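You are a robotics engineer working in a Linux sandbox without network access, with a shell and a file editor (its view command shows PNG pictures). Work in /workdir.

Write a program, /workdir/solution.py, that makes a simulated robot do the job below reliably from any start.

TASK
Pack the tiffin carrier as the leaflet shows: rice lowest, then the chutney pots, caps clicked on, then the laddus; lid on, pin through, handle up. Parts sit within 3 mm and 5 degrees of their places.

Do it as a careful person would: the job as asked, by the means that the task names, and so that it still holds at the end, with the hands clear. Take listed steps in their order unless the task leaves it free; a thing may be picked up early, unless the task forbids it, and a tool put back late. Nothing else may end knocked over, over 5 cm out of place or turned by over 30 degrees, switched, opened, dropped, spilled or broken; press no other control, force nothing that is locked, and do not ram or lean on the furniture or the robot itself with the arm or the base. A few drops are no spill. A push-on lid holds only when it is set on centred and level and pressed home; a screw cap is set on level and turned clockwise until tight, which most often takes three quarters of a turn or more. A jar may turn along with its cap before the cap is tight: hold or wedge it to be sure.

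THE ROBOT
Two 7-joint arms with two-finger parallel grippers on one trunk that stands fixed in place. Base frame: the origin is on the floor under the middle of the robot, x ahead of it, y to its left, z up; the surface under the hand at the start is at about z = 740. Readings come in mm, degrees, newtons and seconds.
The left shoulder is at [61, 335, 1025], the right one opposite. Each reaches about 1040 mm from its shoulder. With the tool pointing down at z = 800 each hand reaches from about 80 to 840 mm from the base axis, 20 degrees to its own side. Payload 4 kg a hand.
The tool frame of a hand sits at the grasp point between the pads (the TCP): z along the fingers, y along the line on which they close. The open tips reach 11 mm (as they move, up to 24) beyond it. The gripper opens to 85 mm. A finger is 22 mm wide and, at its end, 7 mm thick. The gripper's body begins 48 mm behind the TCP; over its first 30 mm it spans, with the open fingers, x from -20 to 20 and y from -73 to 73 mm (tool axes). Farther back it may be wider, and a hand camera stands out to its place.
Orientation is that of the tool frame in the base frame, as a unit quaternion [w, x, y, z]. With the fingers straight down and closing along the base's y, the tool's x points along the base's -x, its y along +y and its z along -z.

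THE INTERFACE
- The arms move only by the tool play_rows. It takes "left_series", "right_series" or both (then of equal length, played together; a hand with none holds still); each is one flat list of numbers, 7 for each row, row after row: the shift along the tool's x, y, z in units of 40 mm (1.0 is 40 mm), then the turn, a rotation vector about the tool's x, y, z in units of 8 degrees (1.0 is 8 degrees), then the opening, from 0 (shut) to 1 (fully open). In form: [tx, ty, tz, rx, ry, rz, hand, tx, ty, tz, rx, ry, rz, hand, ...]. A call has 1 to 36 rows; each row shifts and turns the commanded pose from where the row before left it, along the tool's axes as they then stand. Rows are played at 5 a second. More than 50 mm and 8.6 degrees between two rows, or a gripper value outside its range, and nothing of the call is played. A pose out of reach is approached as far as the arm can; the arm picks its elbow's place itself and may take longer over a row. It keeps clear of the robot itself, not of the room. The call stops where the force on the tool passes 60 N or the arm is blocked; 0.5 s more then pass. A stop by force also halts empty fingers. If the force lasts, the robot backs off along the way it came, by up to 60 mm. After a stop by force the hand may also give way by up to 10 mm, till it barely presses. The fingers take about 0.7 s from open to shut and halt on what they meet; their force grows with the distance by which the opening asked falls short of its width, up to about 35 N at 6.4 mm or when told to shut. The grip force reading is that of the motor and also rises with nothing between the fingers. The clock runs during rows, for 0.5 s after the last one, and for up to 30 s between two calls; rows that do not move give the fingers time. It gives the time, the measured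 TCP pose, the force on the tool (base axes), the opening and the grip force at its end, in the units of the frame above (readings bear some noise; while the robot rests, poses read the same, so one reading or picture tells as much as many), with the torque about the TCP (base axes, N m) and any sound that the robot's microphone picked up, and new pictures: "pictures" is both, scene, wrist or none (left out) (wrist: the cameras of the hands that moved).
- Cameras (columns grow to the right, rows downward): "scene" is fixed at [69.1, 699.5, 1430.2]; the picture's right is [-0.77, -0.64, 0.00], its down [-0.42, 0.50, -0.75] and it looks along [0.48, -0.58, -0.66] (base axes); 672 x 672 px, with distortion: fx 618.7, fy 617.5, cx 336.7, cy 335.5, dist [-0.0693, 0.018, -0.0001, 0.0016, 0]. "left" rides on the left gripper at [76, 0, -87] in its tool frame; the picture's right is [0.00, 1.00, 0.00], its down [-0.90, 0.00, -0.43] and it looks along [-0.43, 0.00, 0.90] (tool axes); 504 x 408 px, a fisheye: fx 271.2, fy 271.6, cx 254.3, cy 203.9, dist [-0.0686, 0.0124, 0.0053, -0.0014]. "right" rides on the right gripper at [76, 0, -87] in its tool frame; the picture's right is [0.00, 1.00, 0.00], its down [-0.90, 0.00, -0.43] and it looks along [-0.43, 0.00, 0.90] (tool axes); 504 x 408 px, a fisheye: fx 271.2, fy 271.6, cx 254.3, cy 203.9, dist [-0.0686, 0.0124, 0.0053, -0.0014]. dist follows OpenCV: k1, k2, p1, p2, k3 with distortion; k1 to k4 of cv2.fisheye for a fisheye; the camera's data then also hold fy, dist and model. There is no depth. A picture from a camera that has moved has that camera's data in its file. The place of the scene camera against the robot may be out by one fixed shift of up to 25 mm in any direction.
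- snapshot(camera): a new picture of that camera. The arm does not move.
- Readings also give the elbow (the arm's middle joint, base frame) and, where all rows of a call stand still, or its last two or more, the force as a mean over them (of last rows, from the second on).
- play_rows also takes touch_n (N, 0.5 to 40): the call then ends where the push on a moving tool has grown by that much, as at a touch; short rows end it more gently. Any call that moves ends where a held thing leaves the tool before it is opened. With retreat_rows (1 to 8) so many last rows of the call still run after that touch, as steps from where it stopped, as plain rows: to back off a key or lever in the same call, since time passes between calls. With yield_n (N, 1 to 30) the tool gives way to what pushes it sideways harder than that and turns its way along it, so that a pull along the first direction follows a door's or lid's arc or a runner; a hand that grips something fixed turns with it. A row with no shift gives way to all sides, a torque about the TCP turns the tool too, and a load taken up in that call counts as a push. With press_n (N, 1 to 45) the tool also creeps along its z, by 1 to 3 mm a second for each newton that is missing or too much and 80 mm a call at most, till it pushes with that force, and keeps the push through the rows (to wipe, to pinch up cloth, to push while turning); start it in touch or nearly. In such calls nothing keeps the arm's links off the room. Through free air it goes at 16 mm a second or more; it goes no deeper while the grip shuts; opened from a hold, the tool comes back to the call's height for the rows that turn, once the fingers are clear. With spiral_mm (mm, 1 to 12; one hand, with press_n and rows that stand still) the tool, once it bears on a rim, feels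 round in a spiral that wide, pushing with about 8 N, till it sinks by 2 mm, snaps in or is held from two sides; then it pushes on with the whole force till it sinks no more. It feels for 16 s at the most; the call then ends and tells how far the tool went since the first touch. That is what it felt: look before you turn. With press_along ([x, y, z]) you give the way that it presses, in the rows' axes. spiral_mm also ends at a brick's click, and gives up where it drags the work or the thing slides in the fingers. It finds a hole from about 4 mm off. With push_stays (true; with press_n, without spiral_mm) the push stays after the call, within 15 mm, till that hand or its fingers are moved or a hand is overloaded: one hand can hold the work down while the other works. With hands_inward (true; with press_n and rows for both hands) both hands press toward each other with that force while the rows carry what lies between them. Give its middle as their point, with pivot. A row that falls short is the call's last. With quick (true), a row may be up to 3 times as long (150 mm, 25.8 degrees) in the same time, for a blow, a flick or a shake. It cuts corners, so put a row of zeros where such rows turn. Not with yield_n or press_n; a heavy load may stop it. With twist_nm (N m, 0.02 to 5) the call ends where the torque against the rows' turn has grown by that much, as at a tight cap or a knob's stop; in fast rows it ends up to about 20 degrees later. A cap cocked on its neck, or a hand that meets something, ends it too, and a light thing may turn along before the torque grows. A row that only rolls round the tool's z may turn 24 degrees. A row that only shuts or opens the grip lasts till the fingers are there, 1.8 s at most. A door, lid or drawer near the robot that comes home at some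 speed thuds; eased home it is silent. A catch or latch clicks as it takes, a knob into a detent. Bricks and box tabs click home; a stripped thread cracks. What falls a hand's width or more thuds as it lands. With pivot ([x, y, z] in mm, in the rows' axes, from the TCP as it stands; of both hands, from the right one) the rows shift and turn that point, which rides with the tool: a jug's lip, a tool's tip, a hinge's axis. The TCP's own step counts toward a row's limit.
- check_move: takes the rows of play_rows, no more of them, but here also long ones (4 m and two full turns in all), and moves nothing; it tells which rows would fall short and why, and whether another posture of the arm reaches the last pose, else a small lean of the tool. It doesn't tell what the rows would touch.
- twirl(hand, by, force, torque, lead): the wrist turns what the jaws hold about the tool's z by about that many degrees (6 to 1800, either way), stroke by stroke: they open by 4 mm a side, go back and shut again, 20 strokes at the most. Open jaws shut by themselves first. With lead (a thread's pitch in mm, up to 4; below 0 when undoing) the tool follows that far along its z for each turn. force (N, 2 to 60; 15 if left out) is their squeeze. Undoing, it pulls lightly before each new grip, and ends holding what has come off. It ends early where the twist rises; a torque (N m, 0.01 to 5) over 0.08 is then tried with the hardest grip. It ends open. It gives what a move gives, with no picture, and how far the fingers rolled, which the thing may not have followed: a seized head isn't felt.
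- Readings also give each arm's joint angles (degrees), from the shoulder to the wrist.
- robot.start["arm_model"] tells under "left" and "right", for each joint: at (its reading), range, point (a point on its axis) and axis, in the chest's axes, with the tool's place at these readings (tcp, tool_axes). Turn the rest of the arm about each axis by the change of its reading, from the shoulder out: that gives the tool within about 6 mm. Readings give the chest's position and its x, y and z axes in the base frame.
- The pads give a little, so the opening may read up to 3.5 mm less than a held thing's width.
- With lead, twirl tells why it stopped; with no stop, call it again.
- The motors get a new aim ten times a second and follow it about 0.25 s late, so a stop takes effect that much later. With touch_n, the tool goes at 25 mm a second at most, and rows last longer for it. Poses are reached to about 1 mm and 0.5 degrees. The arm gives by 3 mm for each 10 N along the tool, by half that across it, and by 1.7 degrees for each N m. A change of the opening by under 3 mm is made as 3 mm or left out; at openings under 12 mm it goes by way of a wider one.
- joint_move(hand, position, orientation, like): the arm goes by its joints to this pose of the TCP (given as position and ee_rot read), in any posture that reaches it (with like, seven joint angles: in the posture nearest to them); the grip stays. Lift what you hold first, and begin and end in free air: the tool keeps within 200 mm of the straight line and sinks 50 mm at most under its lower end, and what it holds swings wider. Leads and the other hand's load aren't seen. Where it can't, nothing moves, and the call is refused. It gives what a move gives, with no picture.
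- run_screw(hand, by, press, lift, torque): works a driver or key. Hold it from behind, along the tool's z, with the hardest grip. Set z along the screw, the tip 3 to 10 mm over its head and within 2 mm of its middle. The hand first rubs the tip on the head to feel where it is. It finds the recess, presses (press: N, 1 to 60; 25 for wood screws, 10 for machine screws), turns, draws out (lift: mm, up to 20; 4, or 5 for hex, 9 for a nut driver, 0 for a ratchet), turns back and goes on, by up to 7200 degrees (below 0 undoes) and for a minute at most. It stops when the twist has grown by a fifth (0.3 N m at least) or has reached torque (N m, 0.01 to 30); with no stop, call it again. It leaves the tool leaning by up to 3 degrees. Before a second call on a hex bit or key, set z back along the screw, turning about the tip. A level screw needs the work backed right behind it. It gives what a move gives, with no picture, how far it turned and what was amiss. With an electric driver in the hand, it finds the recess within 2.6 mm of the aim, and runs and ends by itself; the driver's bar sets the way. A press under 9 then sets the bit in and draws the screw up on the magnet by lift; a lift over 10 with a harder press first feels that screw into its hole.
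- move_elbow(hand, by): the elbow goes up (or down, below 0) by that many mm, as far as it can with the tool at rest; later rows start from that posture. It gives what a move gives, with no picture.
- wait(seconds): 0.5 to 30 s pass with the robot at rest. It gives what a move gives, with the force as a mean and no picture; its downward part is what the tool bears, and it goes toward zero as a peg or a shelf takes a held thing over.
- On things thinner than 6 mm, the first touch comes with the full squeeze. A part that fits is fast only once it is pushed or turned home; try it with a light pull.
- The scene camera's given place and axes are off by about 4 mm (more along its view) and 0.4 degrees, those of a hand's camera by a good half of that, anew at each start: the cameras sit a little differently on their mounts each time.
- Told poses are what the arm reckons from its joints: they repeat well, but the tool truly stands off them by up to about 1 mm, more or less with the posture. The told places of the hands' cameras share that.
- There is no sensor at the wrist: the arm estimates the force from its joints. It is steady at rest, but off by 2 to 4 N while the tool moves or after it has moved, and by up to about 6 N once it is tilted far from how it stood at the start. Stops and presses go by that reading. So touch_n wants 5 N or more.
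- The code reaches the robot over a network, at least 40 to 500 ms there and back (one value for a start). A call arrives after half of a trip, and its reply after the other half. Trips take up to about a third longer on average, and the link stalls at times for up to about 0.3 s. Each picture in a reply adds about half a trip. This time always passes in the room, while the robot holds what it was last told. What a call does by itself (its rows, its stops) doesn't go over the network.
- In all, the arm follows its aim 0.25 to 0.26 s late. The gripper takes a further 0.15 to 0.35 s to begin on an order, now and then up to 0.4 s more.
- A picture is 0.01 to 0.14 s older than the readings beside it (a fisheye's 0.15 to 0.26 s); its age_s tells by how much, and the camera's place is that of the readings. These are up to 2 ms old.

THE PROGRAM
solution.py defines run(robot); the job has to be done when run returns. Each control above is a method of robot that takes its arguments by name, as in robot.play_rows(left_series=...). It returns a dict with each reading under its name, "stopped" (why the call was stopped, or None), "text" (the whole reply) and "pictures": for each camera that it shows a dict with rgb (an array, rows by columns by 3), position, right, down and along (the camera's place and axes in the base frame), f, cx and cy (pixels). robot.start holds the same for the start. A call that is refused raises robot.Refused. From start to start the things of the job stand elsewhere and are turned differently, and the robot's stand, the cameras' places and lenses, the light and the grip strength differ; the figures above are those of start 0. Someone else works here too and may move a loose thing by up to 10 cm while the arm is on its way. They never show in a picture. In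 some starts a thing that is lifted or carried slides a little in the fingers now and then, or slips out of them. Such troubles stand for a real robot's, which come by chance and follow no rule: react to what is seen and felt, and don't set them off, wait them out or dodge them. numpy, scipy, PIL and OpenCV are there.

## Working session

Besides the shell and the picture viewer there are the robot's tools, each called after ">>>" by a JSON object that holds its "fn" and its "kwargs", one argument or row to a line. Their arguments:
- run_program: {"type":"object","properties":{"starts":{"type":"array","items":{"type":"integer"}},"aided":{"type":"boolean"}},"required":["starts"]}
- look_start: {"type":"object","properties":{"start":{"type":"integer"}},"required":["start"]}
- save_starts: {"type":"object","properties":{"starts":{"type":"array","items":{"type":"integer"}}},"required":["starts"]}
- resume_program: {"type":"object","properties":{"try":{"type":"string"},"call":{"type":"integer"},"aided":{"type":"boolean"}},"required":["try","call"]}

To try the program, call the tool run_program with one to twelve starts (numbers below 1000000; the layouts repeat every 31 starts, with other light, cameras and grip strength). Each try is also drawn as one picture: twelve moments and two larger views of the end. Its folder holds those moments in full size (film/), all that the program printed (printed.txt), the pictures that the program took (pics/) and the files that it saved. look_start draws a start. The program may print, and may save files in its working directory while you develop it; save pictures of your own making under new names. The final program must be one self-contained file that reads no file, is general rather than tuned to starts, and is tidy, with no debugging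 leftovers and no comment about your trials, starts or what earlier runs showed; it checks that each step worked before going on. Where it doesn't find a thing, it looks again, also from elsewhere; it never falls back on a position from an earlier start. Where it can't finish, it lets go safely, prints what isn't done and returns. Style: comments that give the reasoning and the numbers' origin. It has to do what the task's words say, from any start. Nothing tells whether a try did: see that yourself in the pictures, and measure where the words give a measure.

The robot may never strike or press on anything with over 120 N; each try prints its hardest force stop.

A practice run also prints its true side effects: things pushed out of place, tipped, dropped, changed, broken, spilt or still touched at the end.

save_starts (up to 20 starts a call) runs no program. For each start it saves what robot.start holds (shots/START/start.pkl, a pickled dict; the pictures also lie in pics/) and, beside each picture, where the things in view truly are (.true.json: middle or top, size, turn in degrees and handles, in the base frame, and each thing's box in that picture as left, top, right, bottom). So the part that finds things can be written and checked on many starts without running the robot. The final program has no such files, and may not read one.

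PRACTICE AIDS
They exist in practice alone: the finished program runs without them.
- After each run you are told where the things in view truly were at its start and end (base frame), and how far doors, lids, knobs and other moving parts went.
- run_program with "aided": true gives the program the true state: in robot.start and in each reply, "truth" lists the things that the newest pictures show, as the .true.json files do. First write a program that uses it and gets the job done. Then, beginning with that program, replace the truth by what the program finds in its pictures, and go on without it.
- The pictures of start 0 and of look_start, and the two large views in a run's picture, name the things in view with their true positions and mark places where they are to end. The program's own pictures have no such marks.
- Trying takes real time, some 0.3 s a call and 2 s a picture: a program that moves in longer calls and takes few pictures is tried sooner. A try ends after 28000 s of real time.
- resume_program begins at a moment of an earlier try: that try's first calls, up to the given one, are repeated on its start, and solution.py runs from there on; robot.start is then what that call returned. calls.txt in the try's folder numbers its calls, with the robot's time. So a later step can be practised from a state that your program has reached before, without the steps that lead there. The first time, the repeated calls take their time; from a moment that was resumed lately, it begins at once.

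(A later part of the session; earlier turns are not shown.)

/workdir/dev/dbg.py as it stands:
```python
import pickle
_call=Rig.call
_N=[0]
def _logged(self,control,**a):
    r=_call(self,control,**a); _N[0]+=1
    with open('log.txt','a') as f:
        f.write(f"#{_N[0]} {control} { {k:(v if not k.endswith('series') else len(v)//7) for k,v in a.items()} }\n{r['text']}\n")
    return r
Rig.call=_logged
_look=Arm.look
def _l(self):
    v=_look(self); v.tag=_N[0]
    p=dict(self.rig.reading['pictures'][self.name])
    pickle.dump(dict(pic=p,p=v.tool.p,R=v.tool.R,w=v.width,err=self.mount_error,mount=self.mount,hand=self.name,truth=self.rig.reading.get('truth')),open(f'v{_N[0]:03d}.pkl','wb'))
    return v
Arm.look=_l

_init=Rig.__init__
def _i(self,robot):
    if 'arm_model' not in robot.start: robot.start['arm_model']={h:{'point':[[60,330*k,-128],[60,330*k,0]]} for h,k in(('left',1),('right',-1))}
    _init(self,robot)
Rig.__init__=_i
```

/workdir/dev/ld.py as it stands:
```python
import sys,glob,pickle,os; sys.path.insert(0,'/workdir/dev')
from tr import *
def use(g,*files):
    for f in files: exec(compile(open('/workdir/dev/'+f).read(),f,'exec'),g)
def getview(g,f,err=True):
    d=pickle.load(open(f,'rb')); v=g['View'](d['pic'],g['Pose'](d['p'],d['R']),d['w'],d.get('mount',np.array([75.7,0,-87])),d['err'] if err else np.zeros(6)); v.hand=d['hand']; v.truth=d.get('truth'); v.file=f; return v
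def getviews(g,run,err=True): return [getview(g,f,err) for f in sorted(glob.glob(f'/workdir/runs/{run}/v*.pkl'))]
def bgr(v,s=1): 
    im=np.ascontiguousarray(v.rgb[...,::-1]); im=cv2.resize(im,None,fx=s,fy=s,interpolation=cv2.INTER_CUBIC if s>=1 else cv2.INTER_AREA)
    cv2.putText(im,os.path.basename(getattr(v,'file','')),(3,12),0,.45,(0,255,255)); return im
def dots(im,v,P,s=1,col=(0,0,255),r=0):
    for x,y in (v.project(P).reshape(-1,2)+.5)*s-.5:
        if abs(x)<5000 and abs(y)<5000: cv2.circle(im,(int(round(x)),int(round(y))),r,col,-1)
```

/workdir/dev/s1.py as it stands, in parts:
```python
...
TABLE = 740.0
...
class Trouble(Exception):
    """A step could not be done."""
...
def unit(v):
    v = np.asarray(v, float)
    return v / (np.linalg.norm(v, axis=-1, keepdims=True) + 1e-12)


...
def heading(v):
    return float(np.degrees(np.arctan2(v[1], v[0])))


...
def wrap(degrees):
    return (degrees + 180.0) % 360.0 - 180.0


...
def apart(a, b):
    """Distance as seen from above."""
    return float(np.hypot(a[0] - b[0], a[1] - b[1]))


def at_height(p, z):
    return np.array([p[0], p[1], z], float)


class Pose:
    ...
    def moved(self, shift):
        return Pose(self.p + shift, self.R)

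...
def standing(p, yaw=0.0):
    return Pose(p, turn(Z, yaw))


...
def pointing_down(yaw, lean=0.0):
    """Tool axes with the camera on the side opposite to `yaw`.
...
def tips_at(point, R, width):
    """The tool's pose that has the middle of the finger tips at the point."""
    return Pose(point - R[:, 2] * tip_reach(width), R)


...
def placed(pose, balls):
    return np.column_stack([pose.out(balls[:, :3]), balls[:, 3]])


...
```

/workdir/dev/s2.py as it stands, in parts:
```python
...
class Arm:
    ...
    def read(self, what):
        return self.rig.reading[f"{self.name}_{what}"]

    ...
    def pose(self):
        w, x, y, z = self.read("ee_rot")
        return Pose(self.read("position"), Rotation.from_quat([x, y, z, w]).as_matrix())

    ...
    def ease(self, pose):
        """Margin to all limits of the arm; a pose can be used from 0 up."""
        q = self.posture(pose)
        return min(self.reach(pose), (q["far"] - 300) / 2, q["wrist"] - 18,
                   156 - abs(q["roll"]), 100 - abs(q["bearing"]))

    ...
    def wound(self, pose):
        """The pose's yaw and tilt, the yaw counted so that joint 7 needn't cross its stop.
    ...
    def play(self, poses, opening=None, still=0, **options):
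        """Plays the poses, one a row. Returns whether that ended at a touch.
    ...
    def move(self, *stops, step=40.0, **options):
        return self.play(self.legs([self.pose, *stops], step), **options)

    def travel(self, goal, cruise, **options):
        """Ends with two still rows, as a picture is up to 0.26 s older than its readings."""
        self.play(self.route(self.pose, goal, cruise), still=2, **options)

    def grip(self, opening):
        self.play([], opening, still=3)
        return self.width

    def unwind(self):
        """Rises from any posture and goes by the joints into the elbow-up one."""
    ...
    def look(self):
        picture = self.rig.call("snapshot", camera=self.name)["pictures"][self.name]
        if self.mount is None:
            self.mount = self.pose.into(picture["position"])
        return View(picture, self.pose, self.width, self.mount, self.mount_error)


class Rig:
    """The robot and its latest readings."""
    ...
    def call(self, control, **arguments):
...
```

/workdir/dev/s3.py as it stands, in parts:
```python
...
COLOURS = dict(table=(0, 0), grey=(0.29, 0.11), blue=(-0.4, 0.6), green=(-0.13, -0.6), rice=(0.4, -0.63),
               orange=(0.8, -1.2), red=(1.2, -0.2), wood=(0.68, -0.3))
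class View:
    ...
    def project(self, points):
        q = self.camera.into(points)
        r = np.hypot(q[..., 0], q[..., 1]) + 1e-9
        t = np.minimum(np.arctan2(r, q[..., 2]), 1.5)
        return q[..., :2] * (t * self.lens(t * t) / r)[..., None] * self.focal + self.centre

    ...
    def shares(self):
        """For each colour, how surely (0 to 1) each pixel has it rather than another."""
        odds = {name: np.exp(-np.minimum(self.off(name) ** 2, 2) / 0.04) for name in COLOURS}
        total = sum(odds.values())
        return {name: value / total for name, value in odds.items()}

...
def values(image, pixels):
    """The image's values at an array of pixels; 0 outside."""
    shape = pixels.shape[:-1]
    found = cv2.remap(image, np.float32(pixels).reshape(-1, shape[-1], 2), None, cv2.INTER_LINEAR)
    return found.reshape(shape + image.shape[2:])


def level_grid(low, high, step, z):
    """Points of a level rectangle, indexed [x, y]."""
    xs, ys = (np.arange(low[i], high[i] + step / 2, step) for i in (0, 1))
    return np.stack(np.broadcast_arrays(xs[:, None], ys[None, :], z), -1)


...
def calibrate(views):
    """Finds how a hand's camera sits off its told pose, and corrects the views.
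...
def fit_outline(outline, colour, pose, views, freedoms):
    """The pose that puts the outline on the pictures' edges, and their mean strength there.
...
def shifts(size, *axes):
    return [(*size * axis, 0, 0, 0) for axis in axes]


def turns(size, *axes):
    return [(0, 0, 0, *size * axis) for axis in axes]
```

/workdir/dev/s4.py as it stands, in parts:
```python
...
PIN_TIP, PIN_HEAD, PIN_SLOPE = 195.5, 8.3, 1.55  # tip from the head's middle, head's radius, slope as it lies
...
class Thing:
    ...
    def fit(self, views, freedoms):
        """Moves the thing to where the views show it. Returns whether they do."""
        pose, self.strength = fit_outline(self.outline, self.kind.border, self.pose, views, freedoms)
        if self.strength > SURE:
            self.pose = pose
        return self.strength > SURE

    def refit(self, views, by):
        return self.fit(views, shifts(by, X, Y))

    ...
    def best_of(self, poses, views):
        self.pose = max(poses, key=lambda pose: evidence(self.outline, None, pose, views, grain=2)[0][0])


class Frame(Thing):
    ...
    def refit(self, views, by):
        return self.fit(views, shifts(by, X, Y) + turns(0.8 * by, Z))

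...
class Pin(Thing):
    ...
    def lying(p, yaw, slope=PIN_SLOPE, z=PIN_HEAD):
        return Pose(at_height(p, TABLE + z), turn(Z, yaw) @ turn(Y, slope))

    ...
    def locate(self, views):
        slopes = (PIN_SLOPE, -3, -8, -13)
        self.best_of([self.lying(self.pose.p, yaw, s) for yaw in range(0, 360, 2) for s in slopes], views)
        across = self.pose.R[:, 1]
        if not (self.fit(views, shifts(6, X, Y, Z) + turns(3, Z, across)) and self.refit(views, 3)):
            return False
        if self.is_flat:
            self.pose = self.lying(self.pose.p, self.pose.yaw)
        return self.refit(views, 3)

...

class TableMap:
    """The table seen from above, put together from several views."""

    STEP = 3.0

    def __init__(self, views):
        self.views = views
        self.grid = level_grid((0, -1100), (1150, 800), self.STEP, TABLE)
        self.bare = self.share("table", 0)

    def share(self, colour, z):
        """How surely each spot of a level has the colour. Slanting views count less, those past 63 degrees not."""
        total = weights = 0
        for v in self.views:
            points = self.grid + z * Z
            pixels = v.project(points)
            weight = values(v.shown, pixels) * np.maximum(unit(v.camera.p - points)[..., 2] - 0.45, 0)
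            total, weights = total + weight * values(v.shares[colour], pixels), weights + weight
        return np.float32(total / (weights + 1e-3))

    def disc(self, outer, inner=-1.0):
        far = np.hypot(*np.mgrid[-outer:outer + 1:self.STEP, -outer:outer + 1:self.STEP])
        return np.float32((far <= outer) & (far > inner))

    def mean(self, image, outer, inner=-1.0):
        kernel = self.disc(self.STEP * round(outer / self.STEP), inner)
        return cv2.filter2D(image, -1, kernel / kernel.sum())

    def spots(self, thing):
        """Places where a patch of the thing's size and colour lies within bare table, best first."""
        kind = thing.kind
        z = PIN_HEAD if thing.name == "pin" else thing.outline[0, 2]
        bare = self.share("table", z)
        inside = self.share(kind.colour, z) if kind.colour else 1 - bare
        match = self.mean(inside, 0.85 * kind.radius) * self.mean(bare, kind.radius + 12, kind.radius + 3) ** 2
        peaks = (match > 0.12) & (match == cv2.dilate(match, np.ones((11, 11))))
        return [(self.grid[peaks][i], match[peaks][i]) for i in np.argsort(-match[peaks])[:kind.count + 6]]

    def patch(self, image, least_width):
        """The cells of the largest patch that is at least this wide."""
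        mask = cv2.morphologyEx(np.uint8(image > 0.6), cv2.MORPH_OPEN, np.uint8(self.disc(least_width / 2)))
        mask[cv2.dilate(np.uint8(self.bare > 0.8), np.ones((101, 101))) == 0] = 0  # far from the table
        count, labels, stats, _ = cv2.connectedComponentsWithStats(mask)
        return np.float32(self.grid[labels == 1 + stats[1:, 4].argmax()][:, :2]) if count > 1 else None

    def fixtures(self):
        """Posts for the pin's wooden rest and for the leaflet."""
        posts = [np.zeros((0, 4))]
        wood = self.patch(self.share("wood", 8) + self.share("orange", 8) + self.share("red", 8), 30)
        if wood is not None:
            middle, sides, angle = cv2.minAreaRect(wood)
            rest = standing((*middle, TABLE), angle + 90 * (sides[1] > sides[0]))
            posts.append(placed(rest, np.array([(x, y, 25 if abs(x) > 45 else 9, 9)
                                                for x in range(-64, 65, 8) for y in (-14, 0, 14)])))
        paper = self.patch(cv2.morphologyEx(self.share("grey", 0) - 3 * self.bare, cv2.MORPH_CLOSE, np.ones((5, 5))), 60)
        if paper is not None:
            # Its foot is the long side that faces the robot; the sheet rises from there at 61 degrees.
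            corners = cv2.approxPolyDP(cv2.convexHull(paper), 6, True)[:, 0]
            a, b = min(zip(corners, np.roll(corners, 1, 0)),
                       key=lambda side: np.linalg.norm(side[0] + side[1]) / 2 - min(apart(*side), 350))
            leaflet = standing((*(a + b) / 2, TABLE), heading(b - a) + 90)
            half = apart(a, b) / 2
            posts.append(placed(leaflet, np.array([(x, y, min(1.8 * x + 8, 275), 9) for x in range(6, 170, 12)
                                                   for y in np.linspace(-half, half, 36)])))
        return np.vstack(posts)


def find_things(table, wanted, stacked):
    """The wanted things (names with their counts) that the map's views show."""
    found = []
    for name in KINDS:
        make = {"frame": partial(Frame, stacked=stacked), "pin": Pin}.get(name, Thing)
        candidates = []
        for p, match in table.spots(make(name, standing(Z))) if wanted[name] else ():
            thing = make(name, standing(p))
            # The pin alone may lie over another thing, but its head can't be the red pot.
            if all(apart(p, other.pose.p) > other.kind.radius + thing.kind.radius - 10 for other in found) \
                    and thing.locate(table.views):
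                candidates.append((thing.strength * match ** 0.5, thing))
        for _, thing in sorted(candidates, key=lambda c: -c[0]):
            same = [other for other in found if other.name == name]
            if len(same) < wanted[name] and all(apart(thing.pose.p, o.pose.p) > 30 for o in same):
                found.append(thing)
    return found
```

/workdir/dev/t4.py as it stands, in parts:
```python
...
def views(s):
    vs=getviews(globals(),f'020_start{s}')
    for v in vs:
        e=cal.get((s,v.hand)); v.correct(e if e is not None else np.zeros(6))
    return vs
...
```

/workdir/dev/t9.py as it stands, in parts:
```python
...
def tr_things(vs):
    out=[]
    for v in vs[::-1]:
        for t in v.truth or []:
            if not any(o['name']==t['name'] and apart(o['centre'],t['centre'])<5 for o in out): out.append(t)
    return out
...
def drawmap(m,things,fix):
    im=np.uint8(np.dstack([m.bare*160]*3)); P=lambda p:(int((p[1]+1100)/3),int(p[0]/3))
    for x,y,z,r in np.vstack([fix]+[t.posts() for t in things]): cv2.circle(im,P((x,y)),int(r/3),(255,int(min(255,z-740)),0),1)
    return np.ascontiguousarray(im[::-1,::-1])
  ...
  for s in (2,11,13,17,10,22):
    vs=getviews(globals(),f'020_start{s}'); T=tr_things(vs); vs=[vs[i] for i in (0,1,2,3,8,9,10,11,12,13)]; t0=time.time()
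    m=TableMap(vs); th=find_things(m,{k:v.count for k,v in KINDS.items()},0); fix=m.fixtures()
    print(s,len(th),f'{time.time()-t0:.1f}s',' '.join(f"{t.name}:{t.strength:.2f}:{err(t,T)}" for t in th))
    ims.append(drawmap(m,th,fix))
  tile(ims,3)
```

View /workdir/v/a.png

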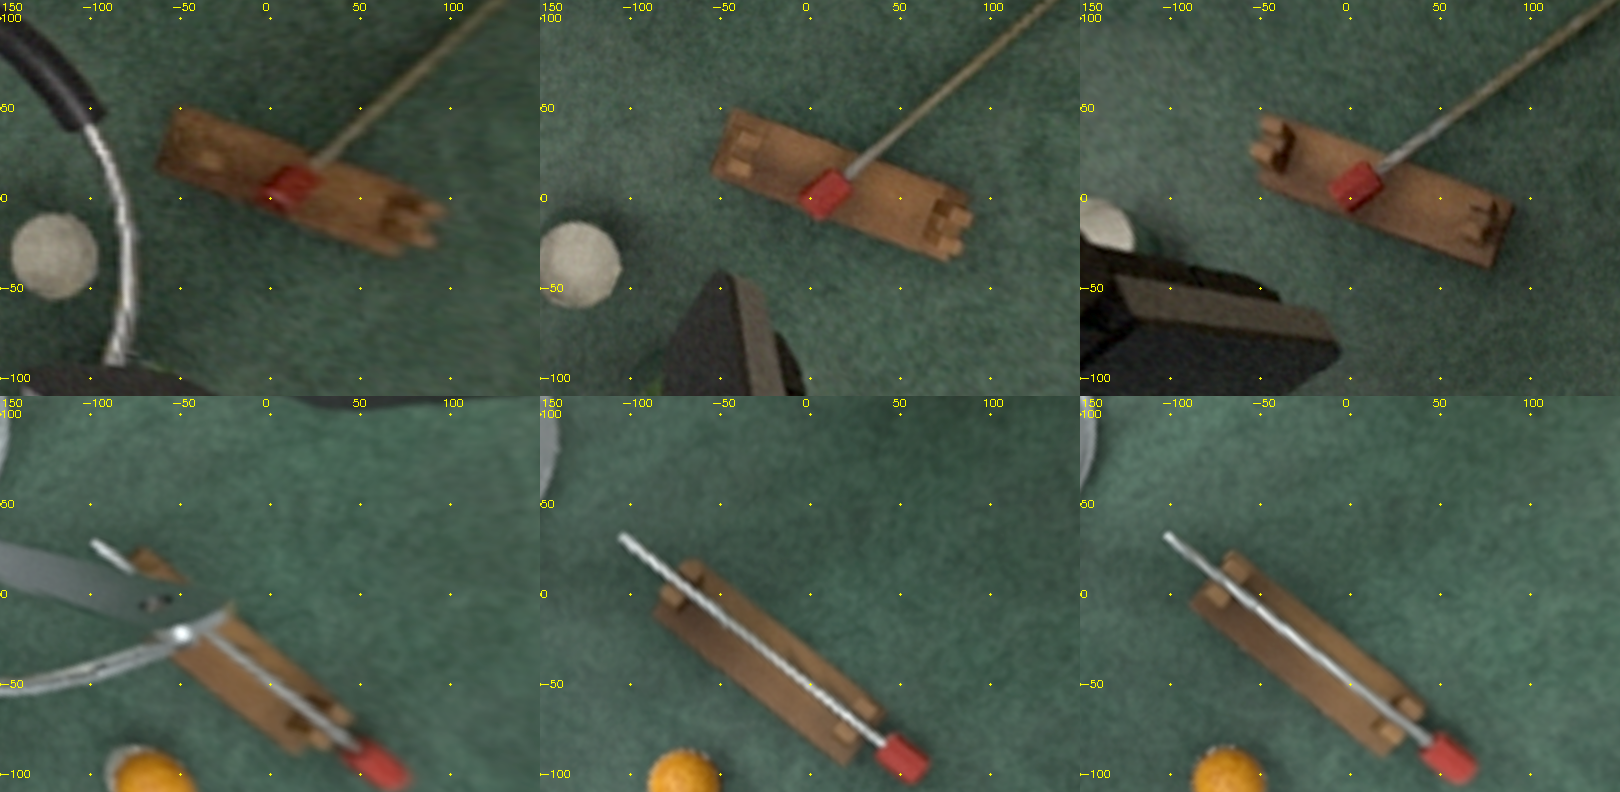

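```bash
cd /workdir/dev && python3 - <<'E'
s=open('s4.py').read()
a=s.index('class TableMap'); b=s.index('def find_things')
s=s[:a]+'''class TableMap:
    """The table seen from above, put together from several views."""

    STEP = 3.0

    def __init__(self, views):
        self.views, self.levels = views, {}
        self.grid = level_grid((0, -1150), (1200, 900), self.STEP, TABLE)
        self.bare = self.level(0)["table"]
        self.on_table = np.zeros(self.bare.shape, np.uint8)
        cells = cv2.findNonZero(cv2.erode(np.uint8(self.bare > 0.8), self.disc(15)))
        if cells is None:
            raise Trouble("the table is not to be seen")
        cv2.fillConvexPoly(self.on_table, cv2.convexHull(cells), 1)

    def level(self, z):
        """For each colour, how surely each spot at a height has it. Slanting views count less."""
        z = 8 * round(z / 8)
        if z not in self.levels:
            points, total, weights = self.grid + z * Z, 0, 1e-3
            for v in self.views:
                pixels = v.project(points)
                weight = values(v.shown, pixels) * np.float32(unit(v.camera.p - points)[..., 2] - 0.45).clip(0)
                total, weights = total + weight * [values(v.shares[c], pixels) for c in COLOURS], weights + weight
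            self.levels[z] = dict(zip(COLOURS, total / weights))
        return self.levels[z]

    def disc(self, outer, inner=-1.0):
        cells = int(outer / self.STEP)
        far = self.STEP * np.hypot(*np.mgrid[-cells:cells + 1, -cells:cells + 1])
        return np.uint8((far <= outer) & (far > inner))

    def mean(self, image, outer, inner=-1.0):
        kernel = self.disc(outer, inner)
        return cv2.filter2D(image, -1, kernel / kernel.sum())

    def spots(self, thing):
        """Places where a patch of the thing's size and colour lies within bare table, best first."""
        kind, pin = thing.kind, thing.name == "pin"
        share = self.level(16 if pin else thing.outline[0, 2])
        inside = share[kind.colour] if kind.colour else 1 - share["table"]
        around = 1 - inside if pin else share["table"]
        match = self.mean(inside, 0.85 * kind.radius) * self.mean(around, kind.radius + 12, kind.radius + 3) ** 2
        peaks = (match * self.on_table > 0.12) & (match == cv2.dilate(match, self.disc(kind.radius + 6)))
        return [(self.grid[peaks][i], match[peaks][i]) for i in np.argsort(-match[peaks])[:kind.count + 6]]

    def patch(self, image, least_width):
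        """The cells of the largest patch on the table that is at least this wide, or None."""
        mask = cv2.morphologyEx(np.uint8(image * self.on_table > 0.6), cv2.MORPH_OPEN, np.ones([least_width // 3] * 2))
        count, labels, stats, _ = cv2.connectedComponentsWithStats(mask)
        return np.float32(self.grid[labels == 1 + stats[1:, 4].argmax()][:, :2]) if count > 1 else None

    def rest_posts(self):
        """The pin's rest: a board of 140 x 40 x 8 with notched blocks, 24 high, at its ends."""
        cells = self.patch(sum(self.level(8)[colour] for colour in ("wood", "orange", "red")), 21)
        if cells is None:
            return np.zeros((0, 4))
        middle, sides, angle = cv2.minAreaRect(cells)
        rest = standing((*middle, TABLE), angle + 90 * (sides[1] > sides[0]))
        return placed(rest, np.array([(x, y, 25 if abs(x) > 50 else 8, 7) for x in range(-64, 65, 8) for y in (-14, 0, 14)]))

    def leaflet_posts(self):
        """The leaflet: from its foot, the long side towards the robot, it rises at 61 degrees to 270 mm."""
        paper = cv2.morphologyEx(self.level(0)["grey"] - 3 * self.bare, cv2.MORPH_CLOSE, np.ones((5, 5)))
        cells = self.patch(paper, 45)
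        if cells is None:
            return np.zeros((0, 4))
        corners = cv2.approxPolyDP(cv2.convexHull(cells), 6, True)[:, 0]
        a, b = min(zip(corners, np.roll(corners, 1, 0)),
                   key=lambda side: np.linalg.norm(side[0] + side[1]) / 2 - min(apart(*side), 350))
        leaflet, half = standing((*(a + b) / 2, TABLE), heading(b - a) + 90), apart(a, b) / 2
        return placed(leaflet, np.array([(x, y, min(1.8 * x + 8, 275), 9) for x in range(6, 170, 12)
                                         for y in np.linspace(-half, half, 36)]))


'''+s[b:]
s=s.replace('heading(b - a) + 90), apart','heading(b - a) + 90), apart').replace("heading(b - a) + 90","heading(a - b) + 90")
s=s.replace('''        slopes = (PIN_SLOPE, -3, -8, -13)
        self.best_of([self.lying(self.pose.p, yaw, s) for yaw in range(0, 360, 2) for s in slopes], views)
        across = self.pose.R[:, 1]
        if not (self.fit(views, shifts(6, X, Y, Z) + turns(3, Z, across)) and self.refit(views, 3)):
            return False
''','''        self.best_of([self.lying(self.pose.p, yaw, s, 14) for yaw in range(0, 360, 2) for s in (3, -4)], views)
        for size in (8, 3):
            freedoms = shifts(size, X, Y, Z) + turns(size / 2, Z, self.pose.R[:, 1])
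            self.pose = fit_outline(self.outline, None, self.pose, views, freedoms)[0]
''')
open('s4.py','w').write(s)
s=open('t9.py').read()
s=s.replace("fix=m.fixtures()","fix=np.vstack([m.rest_posts(),m.leaflet_posts()])")
s=s.replace("T=tr_things(vs); vs=","""T=tr_things(vs)
    for h in('left','right'):
        w=[v for v in vs if v.hand==h]
        if calibrate(w[:-2]) is None: print('no cal',h)
    vs=""")
open('t9.py','w').write(s)
E
python3 t9.py
```

```text
2 16 11.2s frame:0.33:0.8/-0.0d rice tier:0.47:1.1 lid:0.48:0.2 tier:0.47:0.4 tier:0.44:0.2 laddu:0.63:2.0 laddu:0.63:1.3 laddu:0.66:2.2 laddu:0.64:1.3 cap:0.65:0.7 cap:0.60:0.7 cap:0.52:1.7 red pot:0.65:0.9 green pot:0.58:0.9 white pot:0.51:1.4 pin:0.35:2.8/0.1d z13.9,4.4 dz3.4
11 16 14.5s frame:0.37:1.1/0.1d rice tier:0.47:1.1 lid:0.54:0.6 tier:0.50:0.7 tier:0.45:1.7 laddu:0.65:0.1 laddu:0.63:0.8 laddu:0.64:1.1 laddu:0.60:0.1 cap:0.64:0.3 cap:0.61:0.5 cap:0.59:0.7 red pot:0.64:0.3 green pot:0.62:0.1 white pot:0.44:1.0 pin:0.43:0.7/-0.3d z8.3,3.0 dz-0.2
13 16 10.4s frame:0.37:0.2/0.3d rice tier:0.50:0.4 lid:0.53:0.8 tier:0.53:1.0 tier:0.51:0.5 laddu:0.67:0.3 laddu:0.58:0.8 laddu:0.61:0.7 laddu:0.54:0.3 cap:0.67:1.1 cap:0.65:0.4 cap:0.57:0.9 red pot:0.66:1.5 green pot:0.55:1.3 white pot:0.49:0.4 pin:0.39:0.2/0.5d z15.2,14.6 dz0.9
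17 15 8.6s frame:0.39:0.2/0.5d rice tier:0.48:0.5 tier:0.48:1.0 tier:0.47:0.7 laddu:0.68:0.7 laddu:0.66:0.4 laddu:0.67:0.1 laddu:0.63:0.3 cap:0.66:0.9 cap:0.68:0.7 cap:0.66:0.5 red pot:0.67:0.5 green pot:0.60:0.9 white pot:0.50:0.5 pin:0.32:1.4/0.5d z8.3,3.0 dz-0.2
10 15 10.0s frame:0.39:0.9/0.2d rice tier:0.46:1.1 lid:0.51:0.6 tier:0.47:1.6 tier:0.47:1.2 laddu:0.68:0.8 laddu:0.66:1.1 laddu:0.60:0.3 laddu:0.66:0.7 cap:0.67:0.8 cap:0.67:0.7 cap:0.69:0.5 green pot:0.59:0.5 white pot:0.54:0.9 pin:0.34:1.3/0.1d z16.9,4.3 dz1.0
22 16 8.5s frame:0.39:1.6/-0.1d rice tier:0.47:1.2 lid:0.49:0.5 tier:0.46:1.3 tier:0.38:0.9 laddu:0.66:2.8 laddu:0.63:1.8 laddu:0.65:1.8 laddu:0.61:1.5 cap:0.67:3.1 cap:0.60:0.9 cap:0.52:2.1 red pot:0.66:2.8 green pot:0.63:0.9 white pot:0.49:2.8 pin:0.38:2.2/0.1d z10.2,27.7 dz1.4
```

View /workdir/v/a.png

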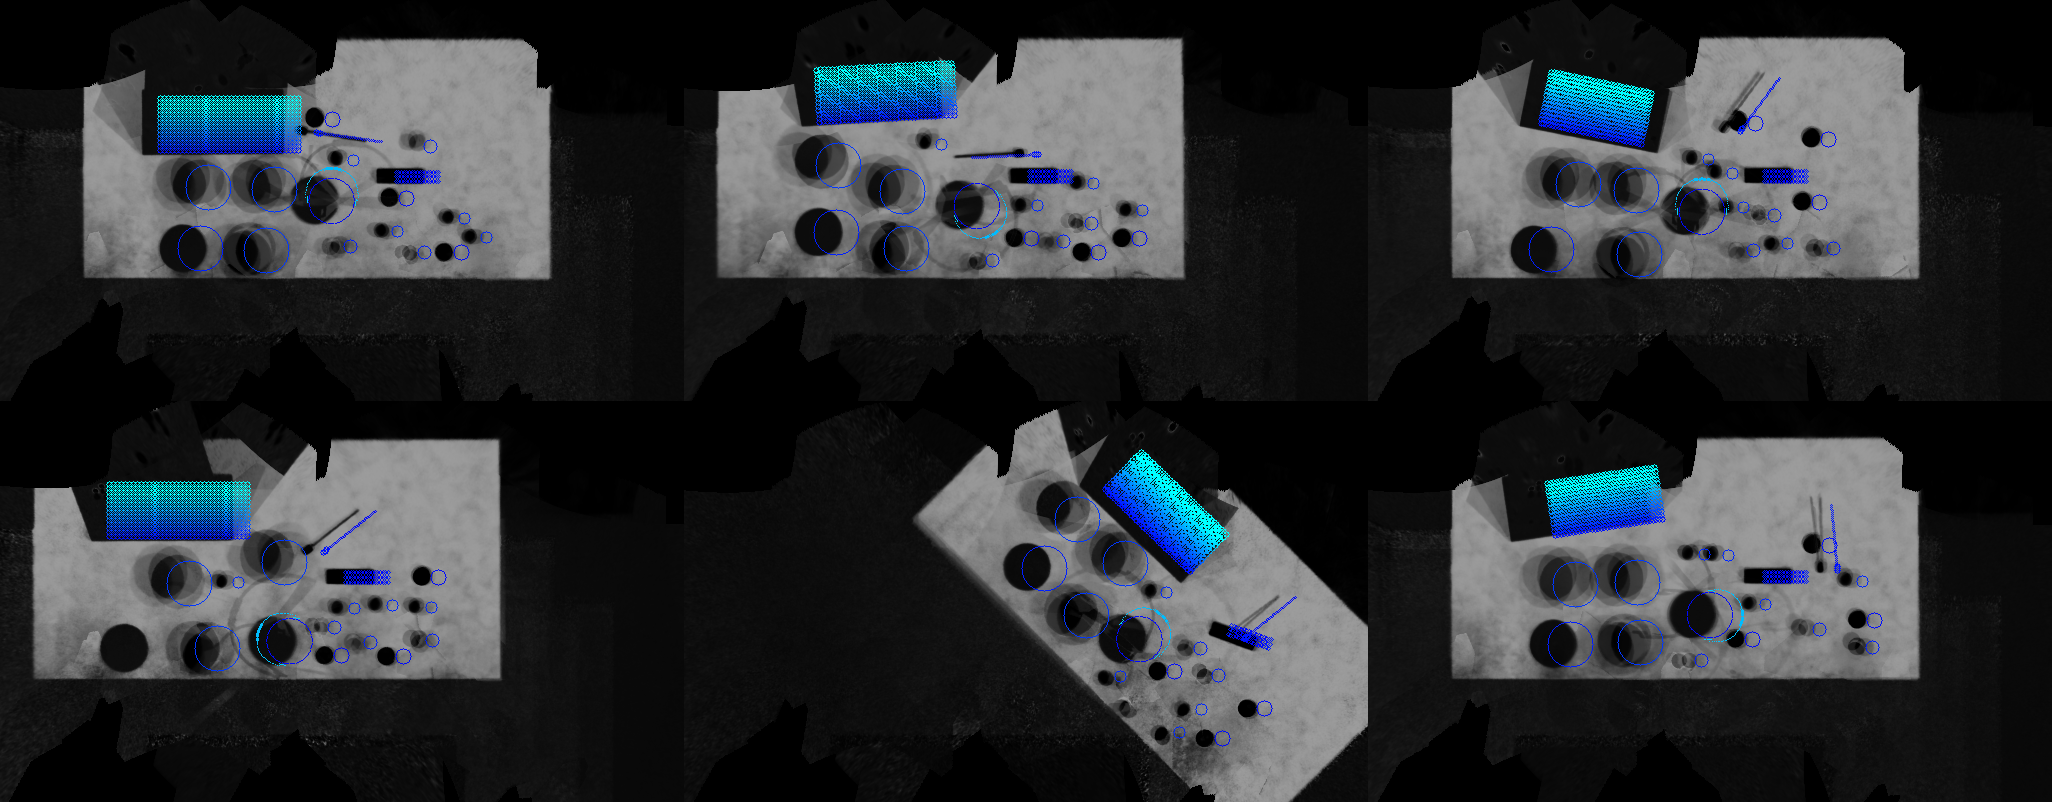

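```bash
cd /workdir/dev && python3 - <<'E'
s=open('s4.py').read()
s=s.replace("np.uint8(self.bare > 0.8), self.disc(15)","np.uint8(self.bare > 0.5), self.disc(9)")
s=s.replace('''        paper = cv2.morphologyEx(self.level(0)["grey"] - 3 * self.bare, cv2.MORPH_CLOSE, np.ones((5, 5)))
        cells = self.patch(paper, 45)
''','''        cells = self.patch(self.bare < 0.25, 45)
''')
open('s4.py','w').write(s)
E
sed -i 's/p\[1\]+1100/p[1]+1150/' t9.py; python3 t9.py | cut -c1-12; cat e7lib.py e9.py e10.py | grep -v '^\s*$' | cut -c1-220
```

```text
2 16 8.8s fr
11 16 11.7s 
13 16 7.7s f
17 16 8.3s f
10 16 8.0s f
22 16 8.9s f
def tru(rig):
    r=rig.call('snapshot',camera='scene'); return r['truth']
def rep(rig,names,fr):
    for t in tru(rig):
        if t['name'] in names and apart(t['centre'],fr.p)<130: print('   ',t['name'],fr.into(t['centre']).round(1),t['foot_top_z'],'tilt',t.get('tilt'),t.get('yaw'))
def extra(rig):
    return [l for l in rig.reading['text'].split('\n') if not l.startswith(('left_','right_','clock','chest','left j','right j'))]
def st(a,tag,s=None): print(tag,s and s[:22],a.pose.p.round(1),'F',a.read('force'),'w',a.width,'gf',a.read('finger_force'),[e[:90] for e in extra(a.rig) if not e.startswith(('stopped in','taken'))])
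def home(rig):
    for a in rig.arms:
        up=Pose(at_height(a.shoulder+polar(380,a.posture(a.pose)['bearing']),1130),a.pose.R)
        a.move(Pose(at_height(a.pose.p,max(1060,a.pose.p[2])),a.pose.R),up)
        b=a.side*35
        a.straighten(Pose(at_height(a.shoulder+polar(400,b),1130),pointing_down(b+180-a.side*90))); a.park=a.pose
def getframe(rig):
    f=[t for t in tru(rig) if t['name']=='tiffin frame'][0]
    return Pose(at_height(f['centre'],TABLE),turn(Z,f['yaw']))
def up(p,z): return Pose(at_height(p.p,z),p.R)
def tier(rig,a,c,fr,foot):
    b=heading(a.shoulder-c)
    g=Pose(at_height(c,TABLE+55-26+24)+polar(67.3,b),pointing_down(b+90))
    a.move(up(a.pose,1020),up(g,1020),up(g,880),opening=26,still=2); a.look()
    s=a.move(g,touch_n=8); st(a,'down',s); a.grip(0); st(a,'grip'); a.look()
    a.move(up(g,900),step=20,still=3); st(a,'lift'); a.look()
    fy=heading(fr.R[:,0])
    t=Pose(fr.out([0,-67.3,foot+53]),pointing_down(fy))
    a.move(up(g,1010),up(t,1010),step=30,still=2); a.look()
    for t_ in tru(rig):
        if 'tier' in t_['name'] and t_['centre'][2]>900: print('in hand',fr.into(t_['centre']).round(1),t_['tilt'],t_['foot_top_z']); off=flat(np.array(t_['centre'])-getframe(rig).p)
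    t=t.moved(-off)
    a.move(t.moved(Z*15),step=15,still=2); a.look()
    s=a.move(t.moved(-Z*6),step=2,touch_n=6); st(a,'set',s); rep(rig,('rice tier','tiffin tier','tiffin frame'),fr)
    a.grip(18); a.move(up(t,1010),still=2); a.look(); rep(rig,('rice tier','tiffin tier','tiffin frame'),fr)
def held(p,R,w,dz): 
    return Pose(np.array(p,float)+Z*dz-R[:,2]*tip_reach(w),R)
def near(rig,name,c):
    T=[t for t in rig.reading['truth'] if t['name']==name]
    return min(T,key=lambda t:apart(t['centre'],c))
def give(R): return [float(v) for v in unit((-Z@R)*(0.5,0.5,1))]
def run(robot):
    rig=Rig(robot); a=rig.right; T=tru(rig)
    fr=getframe(rig); names=('chutney pot','blue pot cap')
    for c,ang,pot,mode in (([510,-249],210,(-31.1,-18.7),0),([427,-416],330,(31,-17.4),1)):
        w=52; ztip=4.5; lean=-15
        R=pointing_down(-75 if ang==210 else 110,lean); g=held(at_height(c,TABLE),R,w,ztip)
        a.move(up(a.pose,1000),up(g,1000),g.moved(Z*25),opening=72,still=2); a.look()
        c2=near(rig,'blue pot cap',c)['centre']
        if apart(c,c2)>3: print('moved',c2); g=held(at_height(c2,TABLE),R,w,ztip); a.move(g.moved(Z*25))
        s=a.move(g,touch_n=8); st(a,'down',s); a.grip(0); st(a,'grip')
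        fy=heading(fr.R[:,0]); t=held(fr.out([*pot,59+30]),pointing_down(fy+ang+180,lean),w,ztip)
        dirn=unit(Z-fr.R@polar(0.2 if ang!=90 else 0.1,ang))
        hi=t.moved(dirn*(1010-t.p[2])/dirn[2])
        a.move(up(g,1010),hi,step=35,still=2)
        a.move(t.moved(dirn*20),step=15,still=2); a.move(t.moved(Z*5),step=5,still=2); a.look(); st(a,'hover')
        rep(rig,names,fr)
        zt=lambda: print('cap bottom',((a.pose.out([0,0,tip_reach(a.width)]))[2]-TABLE-ztip).round(1))
        s=a.move(t.moved(-Z*12),step=1.5,touch_n=6); st(a,'set',s); zt(); a.look()
        if mode==0:
            for n in (10,20,30,40):
                s=a.play([],still=8,press_n=n,press_along=give(a.pose.R)); st(a,f'press{n}',s); zt()
                if 'snap' in rig.reading['text']: break
            a.move(a.pose.moved(-a.pose.R@give(a.pose.R)*n*.28),step=4); st(a,'ease')
            a.grip(58)
        else:
            a.grip(58); a.move(a.pose.moved(Z*22),step=10); a.grip(0); a.look(); rep(rig,names,fr)
            p=held(fr.out([*pot,92]),a.pose.R,0,0); p=p.moved(flat(a.pose.R[:,0])*-11*np.sign(-a.pose.R[2,0]))
            a.move(p.moved(Z*14),step=5); s=a.move(p.moved(-Z*5),step=1.5,touch_n=6); st(a,'touch',s); zt();a.look()
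            for n in (10,20,30,40):
                s=a.play([],still=8,press_n=n,press_along=give(a.pose.R)); st(a,f'press{n}',s); zt()
                if 'snap' in rig.reading['text']: break
            a.move(a.pose.moved(-a.pose.R@give(a.pose.R)*n*.28),step=4); st(a,'ease')
        a.look()
        a.move(a.pose.moved(Z*20),step=10); a.move(hi,step=20,still=2); a.look()
    rep(rig,names,fr)
def run(robot):
    rig=Rig(robot); a=rig.right; l=rig.left; T=tru(rig)
    fr=getframe(rig); names=('laddu','tiffin frame','tiffin tier')
    print(a.move(Pose([480,-150,1030],a.pose.R),Pose([400,-520,1100],pointing_down(240))))
    lp=l.pose
    tier(rig,l,np.array([704,408,767.]),fr,102.6)
    l.move(up(l.pose,1080),lp)
    for c,ang,pyaw,last in (([725,-98],45,-150,38),([523,-168],135,-160,37),([670,-533],225,-160,36),([740,-433],315,-160,34)):
        w=38; ztip=12; lean=-25
        R=pointing_down(pyaw,lean); g=held(at_height(c,TABLE),R,w,ztip)
        if ang==45: R=pointing_down(-100,lean); g=held(at_height(c,TABLE),R,w,ztip)
        a.move(up(a.pose,1010),up(g,1010),g.moved(Z*45),opening=60,still=2); a.look()
        c2=near(rig,'laddu',c)['centre']
        if apart(c,c2)>3: print('moved',c2); g=held(at_height(c2,TABLE),R,w,ztip); a.move(g.moved(Z*45))
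        s=a.move(g,touch_n=8); st(a,'down',s); a.look()
        for o in range(42,last-1,-1):
            a.grip(o); print(' ',o,a.width,a.read('finger_force'),end=';')
            if o>last: a.grip(47)
        print(); a.look()
        fy=heading(fr.R[:,0]); t=held(fr.out(polar(40,ang,109)),pointing_down(fy+ang+180,lean),w,ztip)
        dirn=unit(Z-fr.R@polar(0.2,ang))
        hi=t.moved(dirn*(1020-t.p[2])/dirn[2])
        print('ease',a.ease(t),a.ease(hi))
        a.move(up(g,1020),hi,step=30,still=2); a.look(); st(a,'hi')
        a.move(t.moved(dirn*10),step=12,still=2); a.look(); st(a,'hover')
        a.move(t.moved(Z*.5),step=4); st(a,'set'); rep(rig,('laddu',),fr)
        a.grip(46); a.move(a.pose.moved(Z*20),hi,step=15,still=2); a.look()
    rep(rig,names,fr)
```

```bash
cd /workdir/dev && cat e12.py e13.py | grep -v '^\s*$' | cut -c1-220; tail -12 ../runs/019_start1/log.txt | cut -c1-700
```

```text
def run(robot):
    rig=Rig(robot); a=rig.right; l=rig.left; T=tru(rig)
    fr=getframe(rig); fy=heading(fr.R[:,0]); names=('tiffin lid','tiffin frame','locking pin')
    p=near(rig,'locking pin',[0,0]); print(p); y=p['yaw']
    c=at_height(p['centre'],TABLE)+polar(91.5,y)
    g=held(c+polar(2,y),pointing_down(y+180,30),16.8,6.7)
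    print('ease',a.ease(g)); print(a.move(up(a.pose,900),up(g,900),g.moved(Z*50),opening=36,still=2)); a.look()
    s=a.move(g,touch_n=8); st(a,'down',s); a.look(); a.grip(0); st(a,'grip'); a.look()
    pin=a.pose.inverse()@Pose(c+Z*8.3,turn(Z,y)@turn(Y,-1.55))
    def at(x,dy=0,dz=0): return Pose(fr.out([x,dy,188.5+dz]),fr.R)@pin.inverse()
    L=195.5
    print('ease',[a.ease(at(x)) for x in (74.5+L+10,90)])
    print(a.move(up(g,960),at(74.5+L+30),at(74.5+L+8),step=25,still=3)); a.look(); st(a,'before'); tru(rig); print(near(rig,'locking pin',c))
    for x in (74.5+L-8,L,-71.5+L+6,-71.5+L-8,91):
        s=a.move(at(x),step=4,still=2); st(a,f'x{x}',s); a.look(); rep(rig,names,fr)
    a.grip(30); a.look(); a.move(a.pose.moved(-a.pose.R[:,2]*60),step=15,still=2); a.look(); rep(rig,names,fr)
def run(robot):
    rig=Rig(robot); a=rig.right; l=rig.left; T=tru(rig)
    fr=getframe(rig); fy=heading(fr.R[:,0]); names=('tiffin lid','tiffin frame','locking pin')
    R=pointing_down(fy+180)
    def at(ang): return held(fr.out([0,97*np.sin(np.radians(ang)),200+97*np.cos(np.radians(ang))]),R,11,-9)
    print([a.ease(at(x)) for x in (100,0)],a.ease(at(0).moved(Z*30)))
    g=at(100)
    print(a.move(up(a.pose,1010),up(g,1010),opening=30,still=2)); a.look()
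    s=a.move(g,touch_n=6); st(a,'down',s); a.look(); a.grip(8); st(a,'grip'); a.look()
    for b in (100,80,60,40,20):
        s=a.play([at(x) for x in np.arange(b-2.5,max(b-20,1)-.1,-2.5)],still=2); st(a,f'b{b}',s); rep(rig,('tiffin frame',),fr)
    a.look(); a.grip(30); a.look(); a.move(a.pose.moved(Z*30),step=10,still=8); a.look(); rep(rig,names,fr)
    a.move(Pose([400,-420,1100],pointing_down(200)))
left_elbow: [96.9, 435.8, 1429.8]
right_position: [400.0, -420.5, 1098.8]
right_ee_rot: [-0.004, 0.985, 0.173, 0.001]
right_force: [0.5, 1.3, -0.7]
right_torque: [0.03, 0.38, 0.08]
right_grip_width: 30.0
right_finger_force: 0.1
right_joint angles: [10.4, 5.2, 29.0, 91.8, -3.0, 83.8, 38.8]
right_elbow: [101.9, -329.2, 1443.8]
right joints allow a turn about the tool's z of: [270.0, -140.0]
chest position: [0.0, -0.1, 1024.7]
chest axes: [[1.0, 0.0, 0.0], [0.0, 1.0, 0.0], [0.0, 0.0, 1.0]]
```

View /workdir/v/a.png

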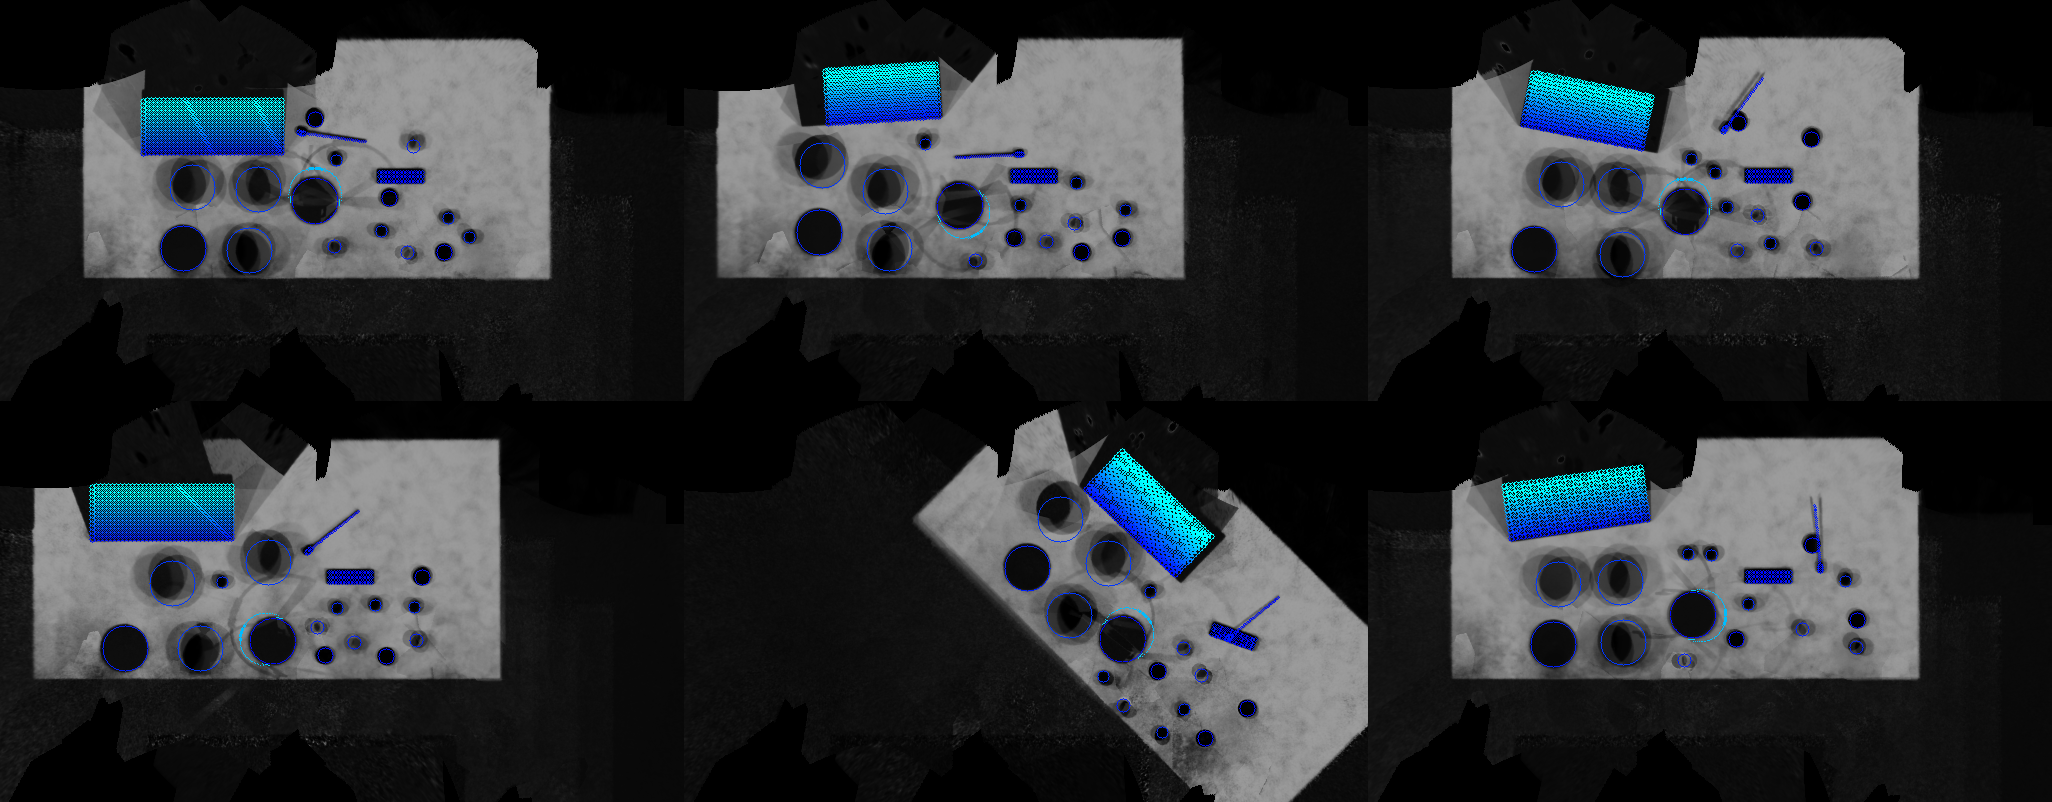

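```bash
cd /workdir/dev && python3 - <<'E'
s=open('s4.py').read()
s=s.replace('''        leaflet, half = standing((*(a + b) / 2, TABLE), heading(a - b) + 90), apart(a, b) / 2
        return placed(leaflet, np.array([(x, y, min(1.8 * x + 8, 275), 9) for x in range(6, 170, 12)
                                         for y in np.linspace(-half, half, 36)]))
''','''        leaflet = standing((*a, TABLE), heading(a - b) + 90)
        behind, along = ((cells - a) @ leaflet.R[:2, :2]).T
        foot = along[behind < 40]
        return placed(leaflet, np.array([(x, y, min(1.8 * x + 8, 275), 9) for x in range(6, 170, 12)
                                         for y in np.linspace(foot.min(), foot.max(), 36)]))
''')
open('s4.py','w').write(s)
E
cat > e15.py <<'E'
def run(robot):
    rig=Rig(robot)
    def frame():
        f=[t for t in rig.call('snapshot',camera='scene')['truth'] if t['name']=='tiffin frame'][0]
        print('   frame',f['centre'],f['yaw'],f['tilt'],f['foot_top_z'],'F',a.read('force'),a.read('torque'),'w',a.width)
        return standing(at_height(f['centre'],TABLE),f['yaw'])
    for a in rig.arms: a.unwind()
    F=frame()
    best=None
    for by in (170,-170,140,-140,110,-110,80,-80):
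      for a in rig.arms:
        for s,yaw in product((1,-1),(90,270)):
            G=tips_at(np.array([s*73,-15,175.]),pointing_down(yaw),3)
            F2=standing(F.p,F.yaw+by)
            e=min(a.ease((F@G).moved(45*Z)),a.ease((F2@G).moved(45*Z)))
            if e>0 and best is None: best=(a,G,by,s,yaw,e)
    a,G,by,s,yaw,e=best; print(a.name,best[2:])
    a.travel((F@G).moved(45*Z),1040,opening=24); a.look(); F=frame()
    a.travel((F@G).moved(45*Z),0,opening=24)
    print('touch',a.move(F@G,step=5,touch_n=8)); a.look(); a.grip(0); frame(); a.look()
    a.move((F@G).moved(20*Z),step=6,still=4); frame(); a.look()
    F2=standing(F.p,F.yaw+by)
    way=a.wound(F2@G)[0]-a.wound(F@G)[0]; way=by+360*round((way-by)/360); print('way',way)
    a.play([(standing(F.p,F.yaw+way*k)@G).moved(20*Z) for k in np.linspace(0,1,int(abs(way)/5))],still=3); frame(); a.look()
    print('touch',a.move((F2@G).moved(-4*Z),step=2,touch_n=6),a.pose.p-(F2@G).p); frame()
    a.grip(20); a.move(a.pose.moved(45*Z),step=10,still=2); frame(); print('want',F2.p,wrap(F2.yaw)); a.look()
    a.travel(a.parking,1040)
E
./mk2.sh s1.py s2.py s3.py s4.py dbg.py e15.py
```

```text
(no output)
```

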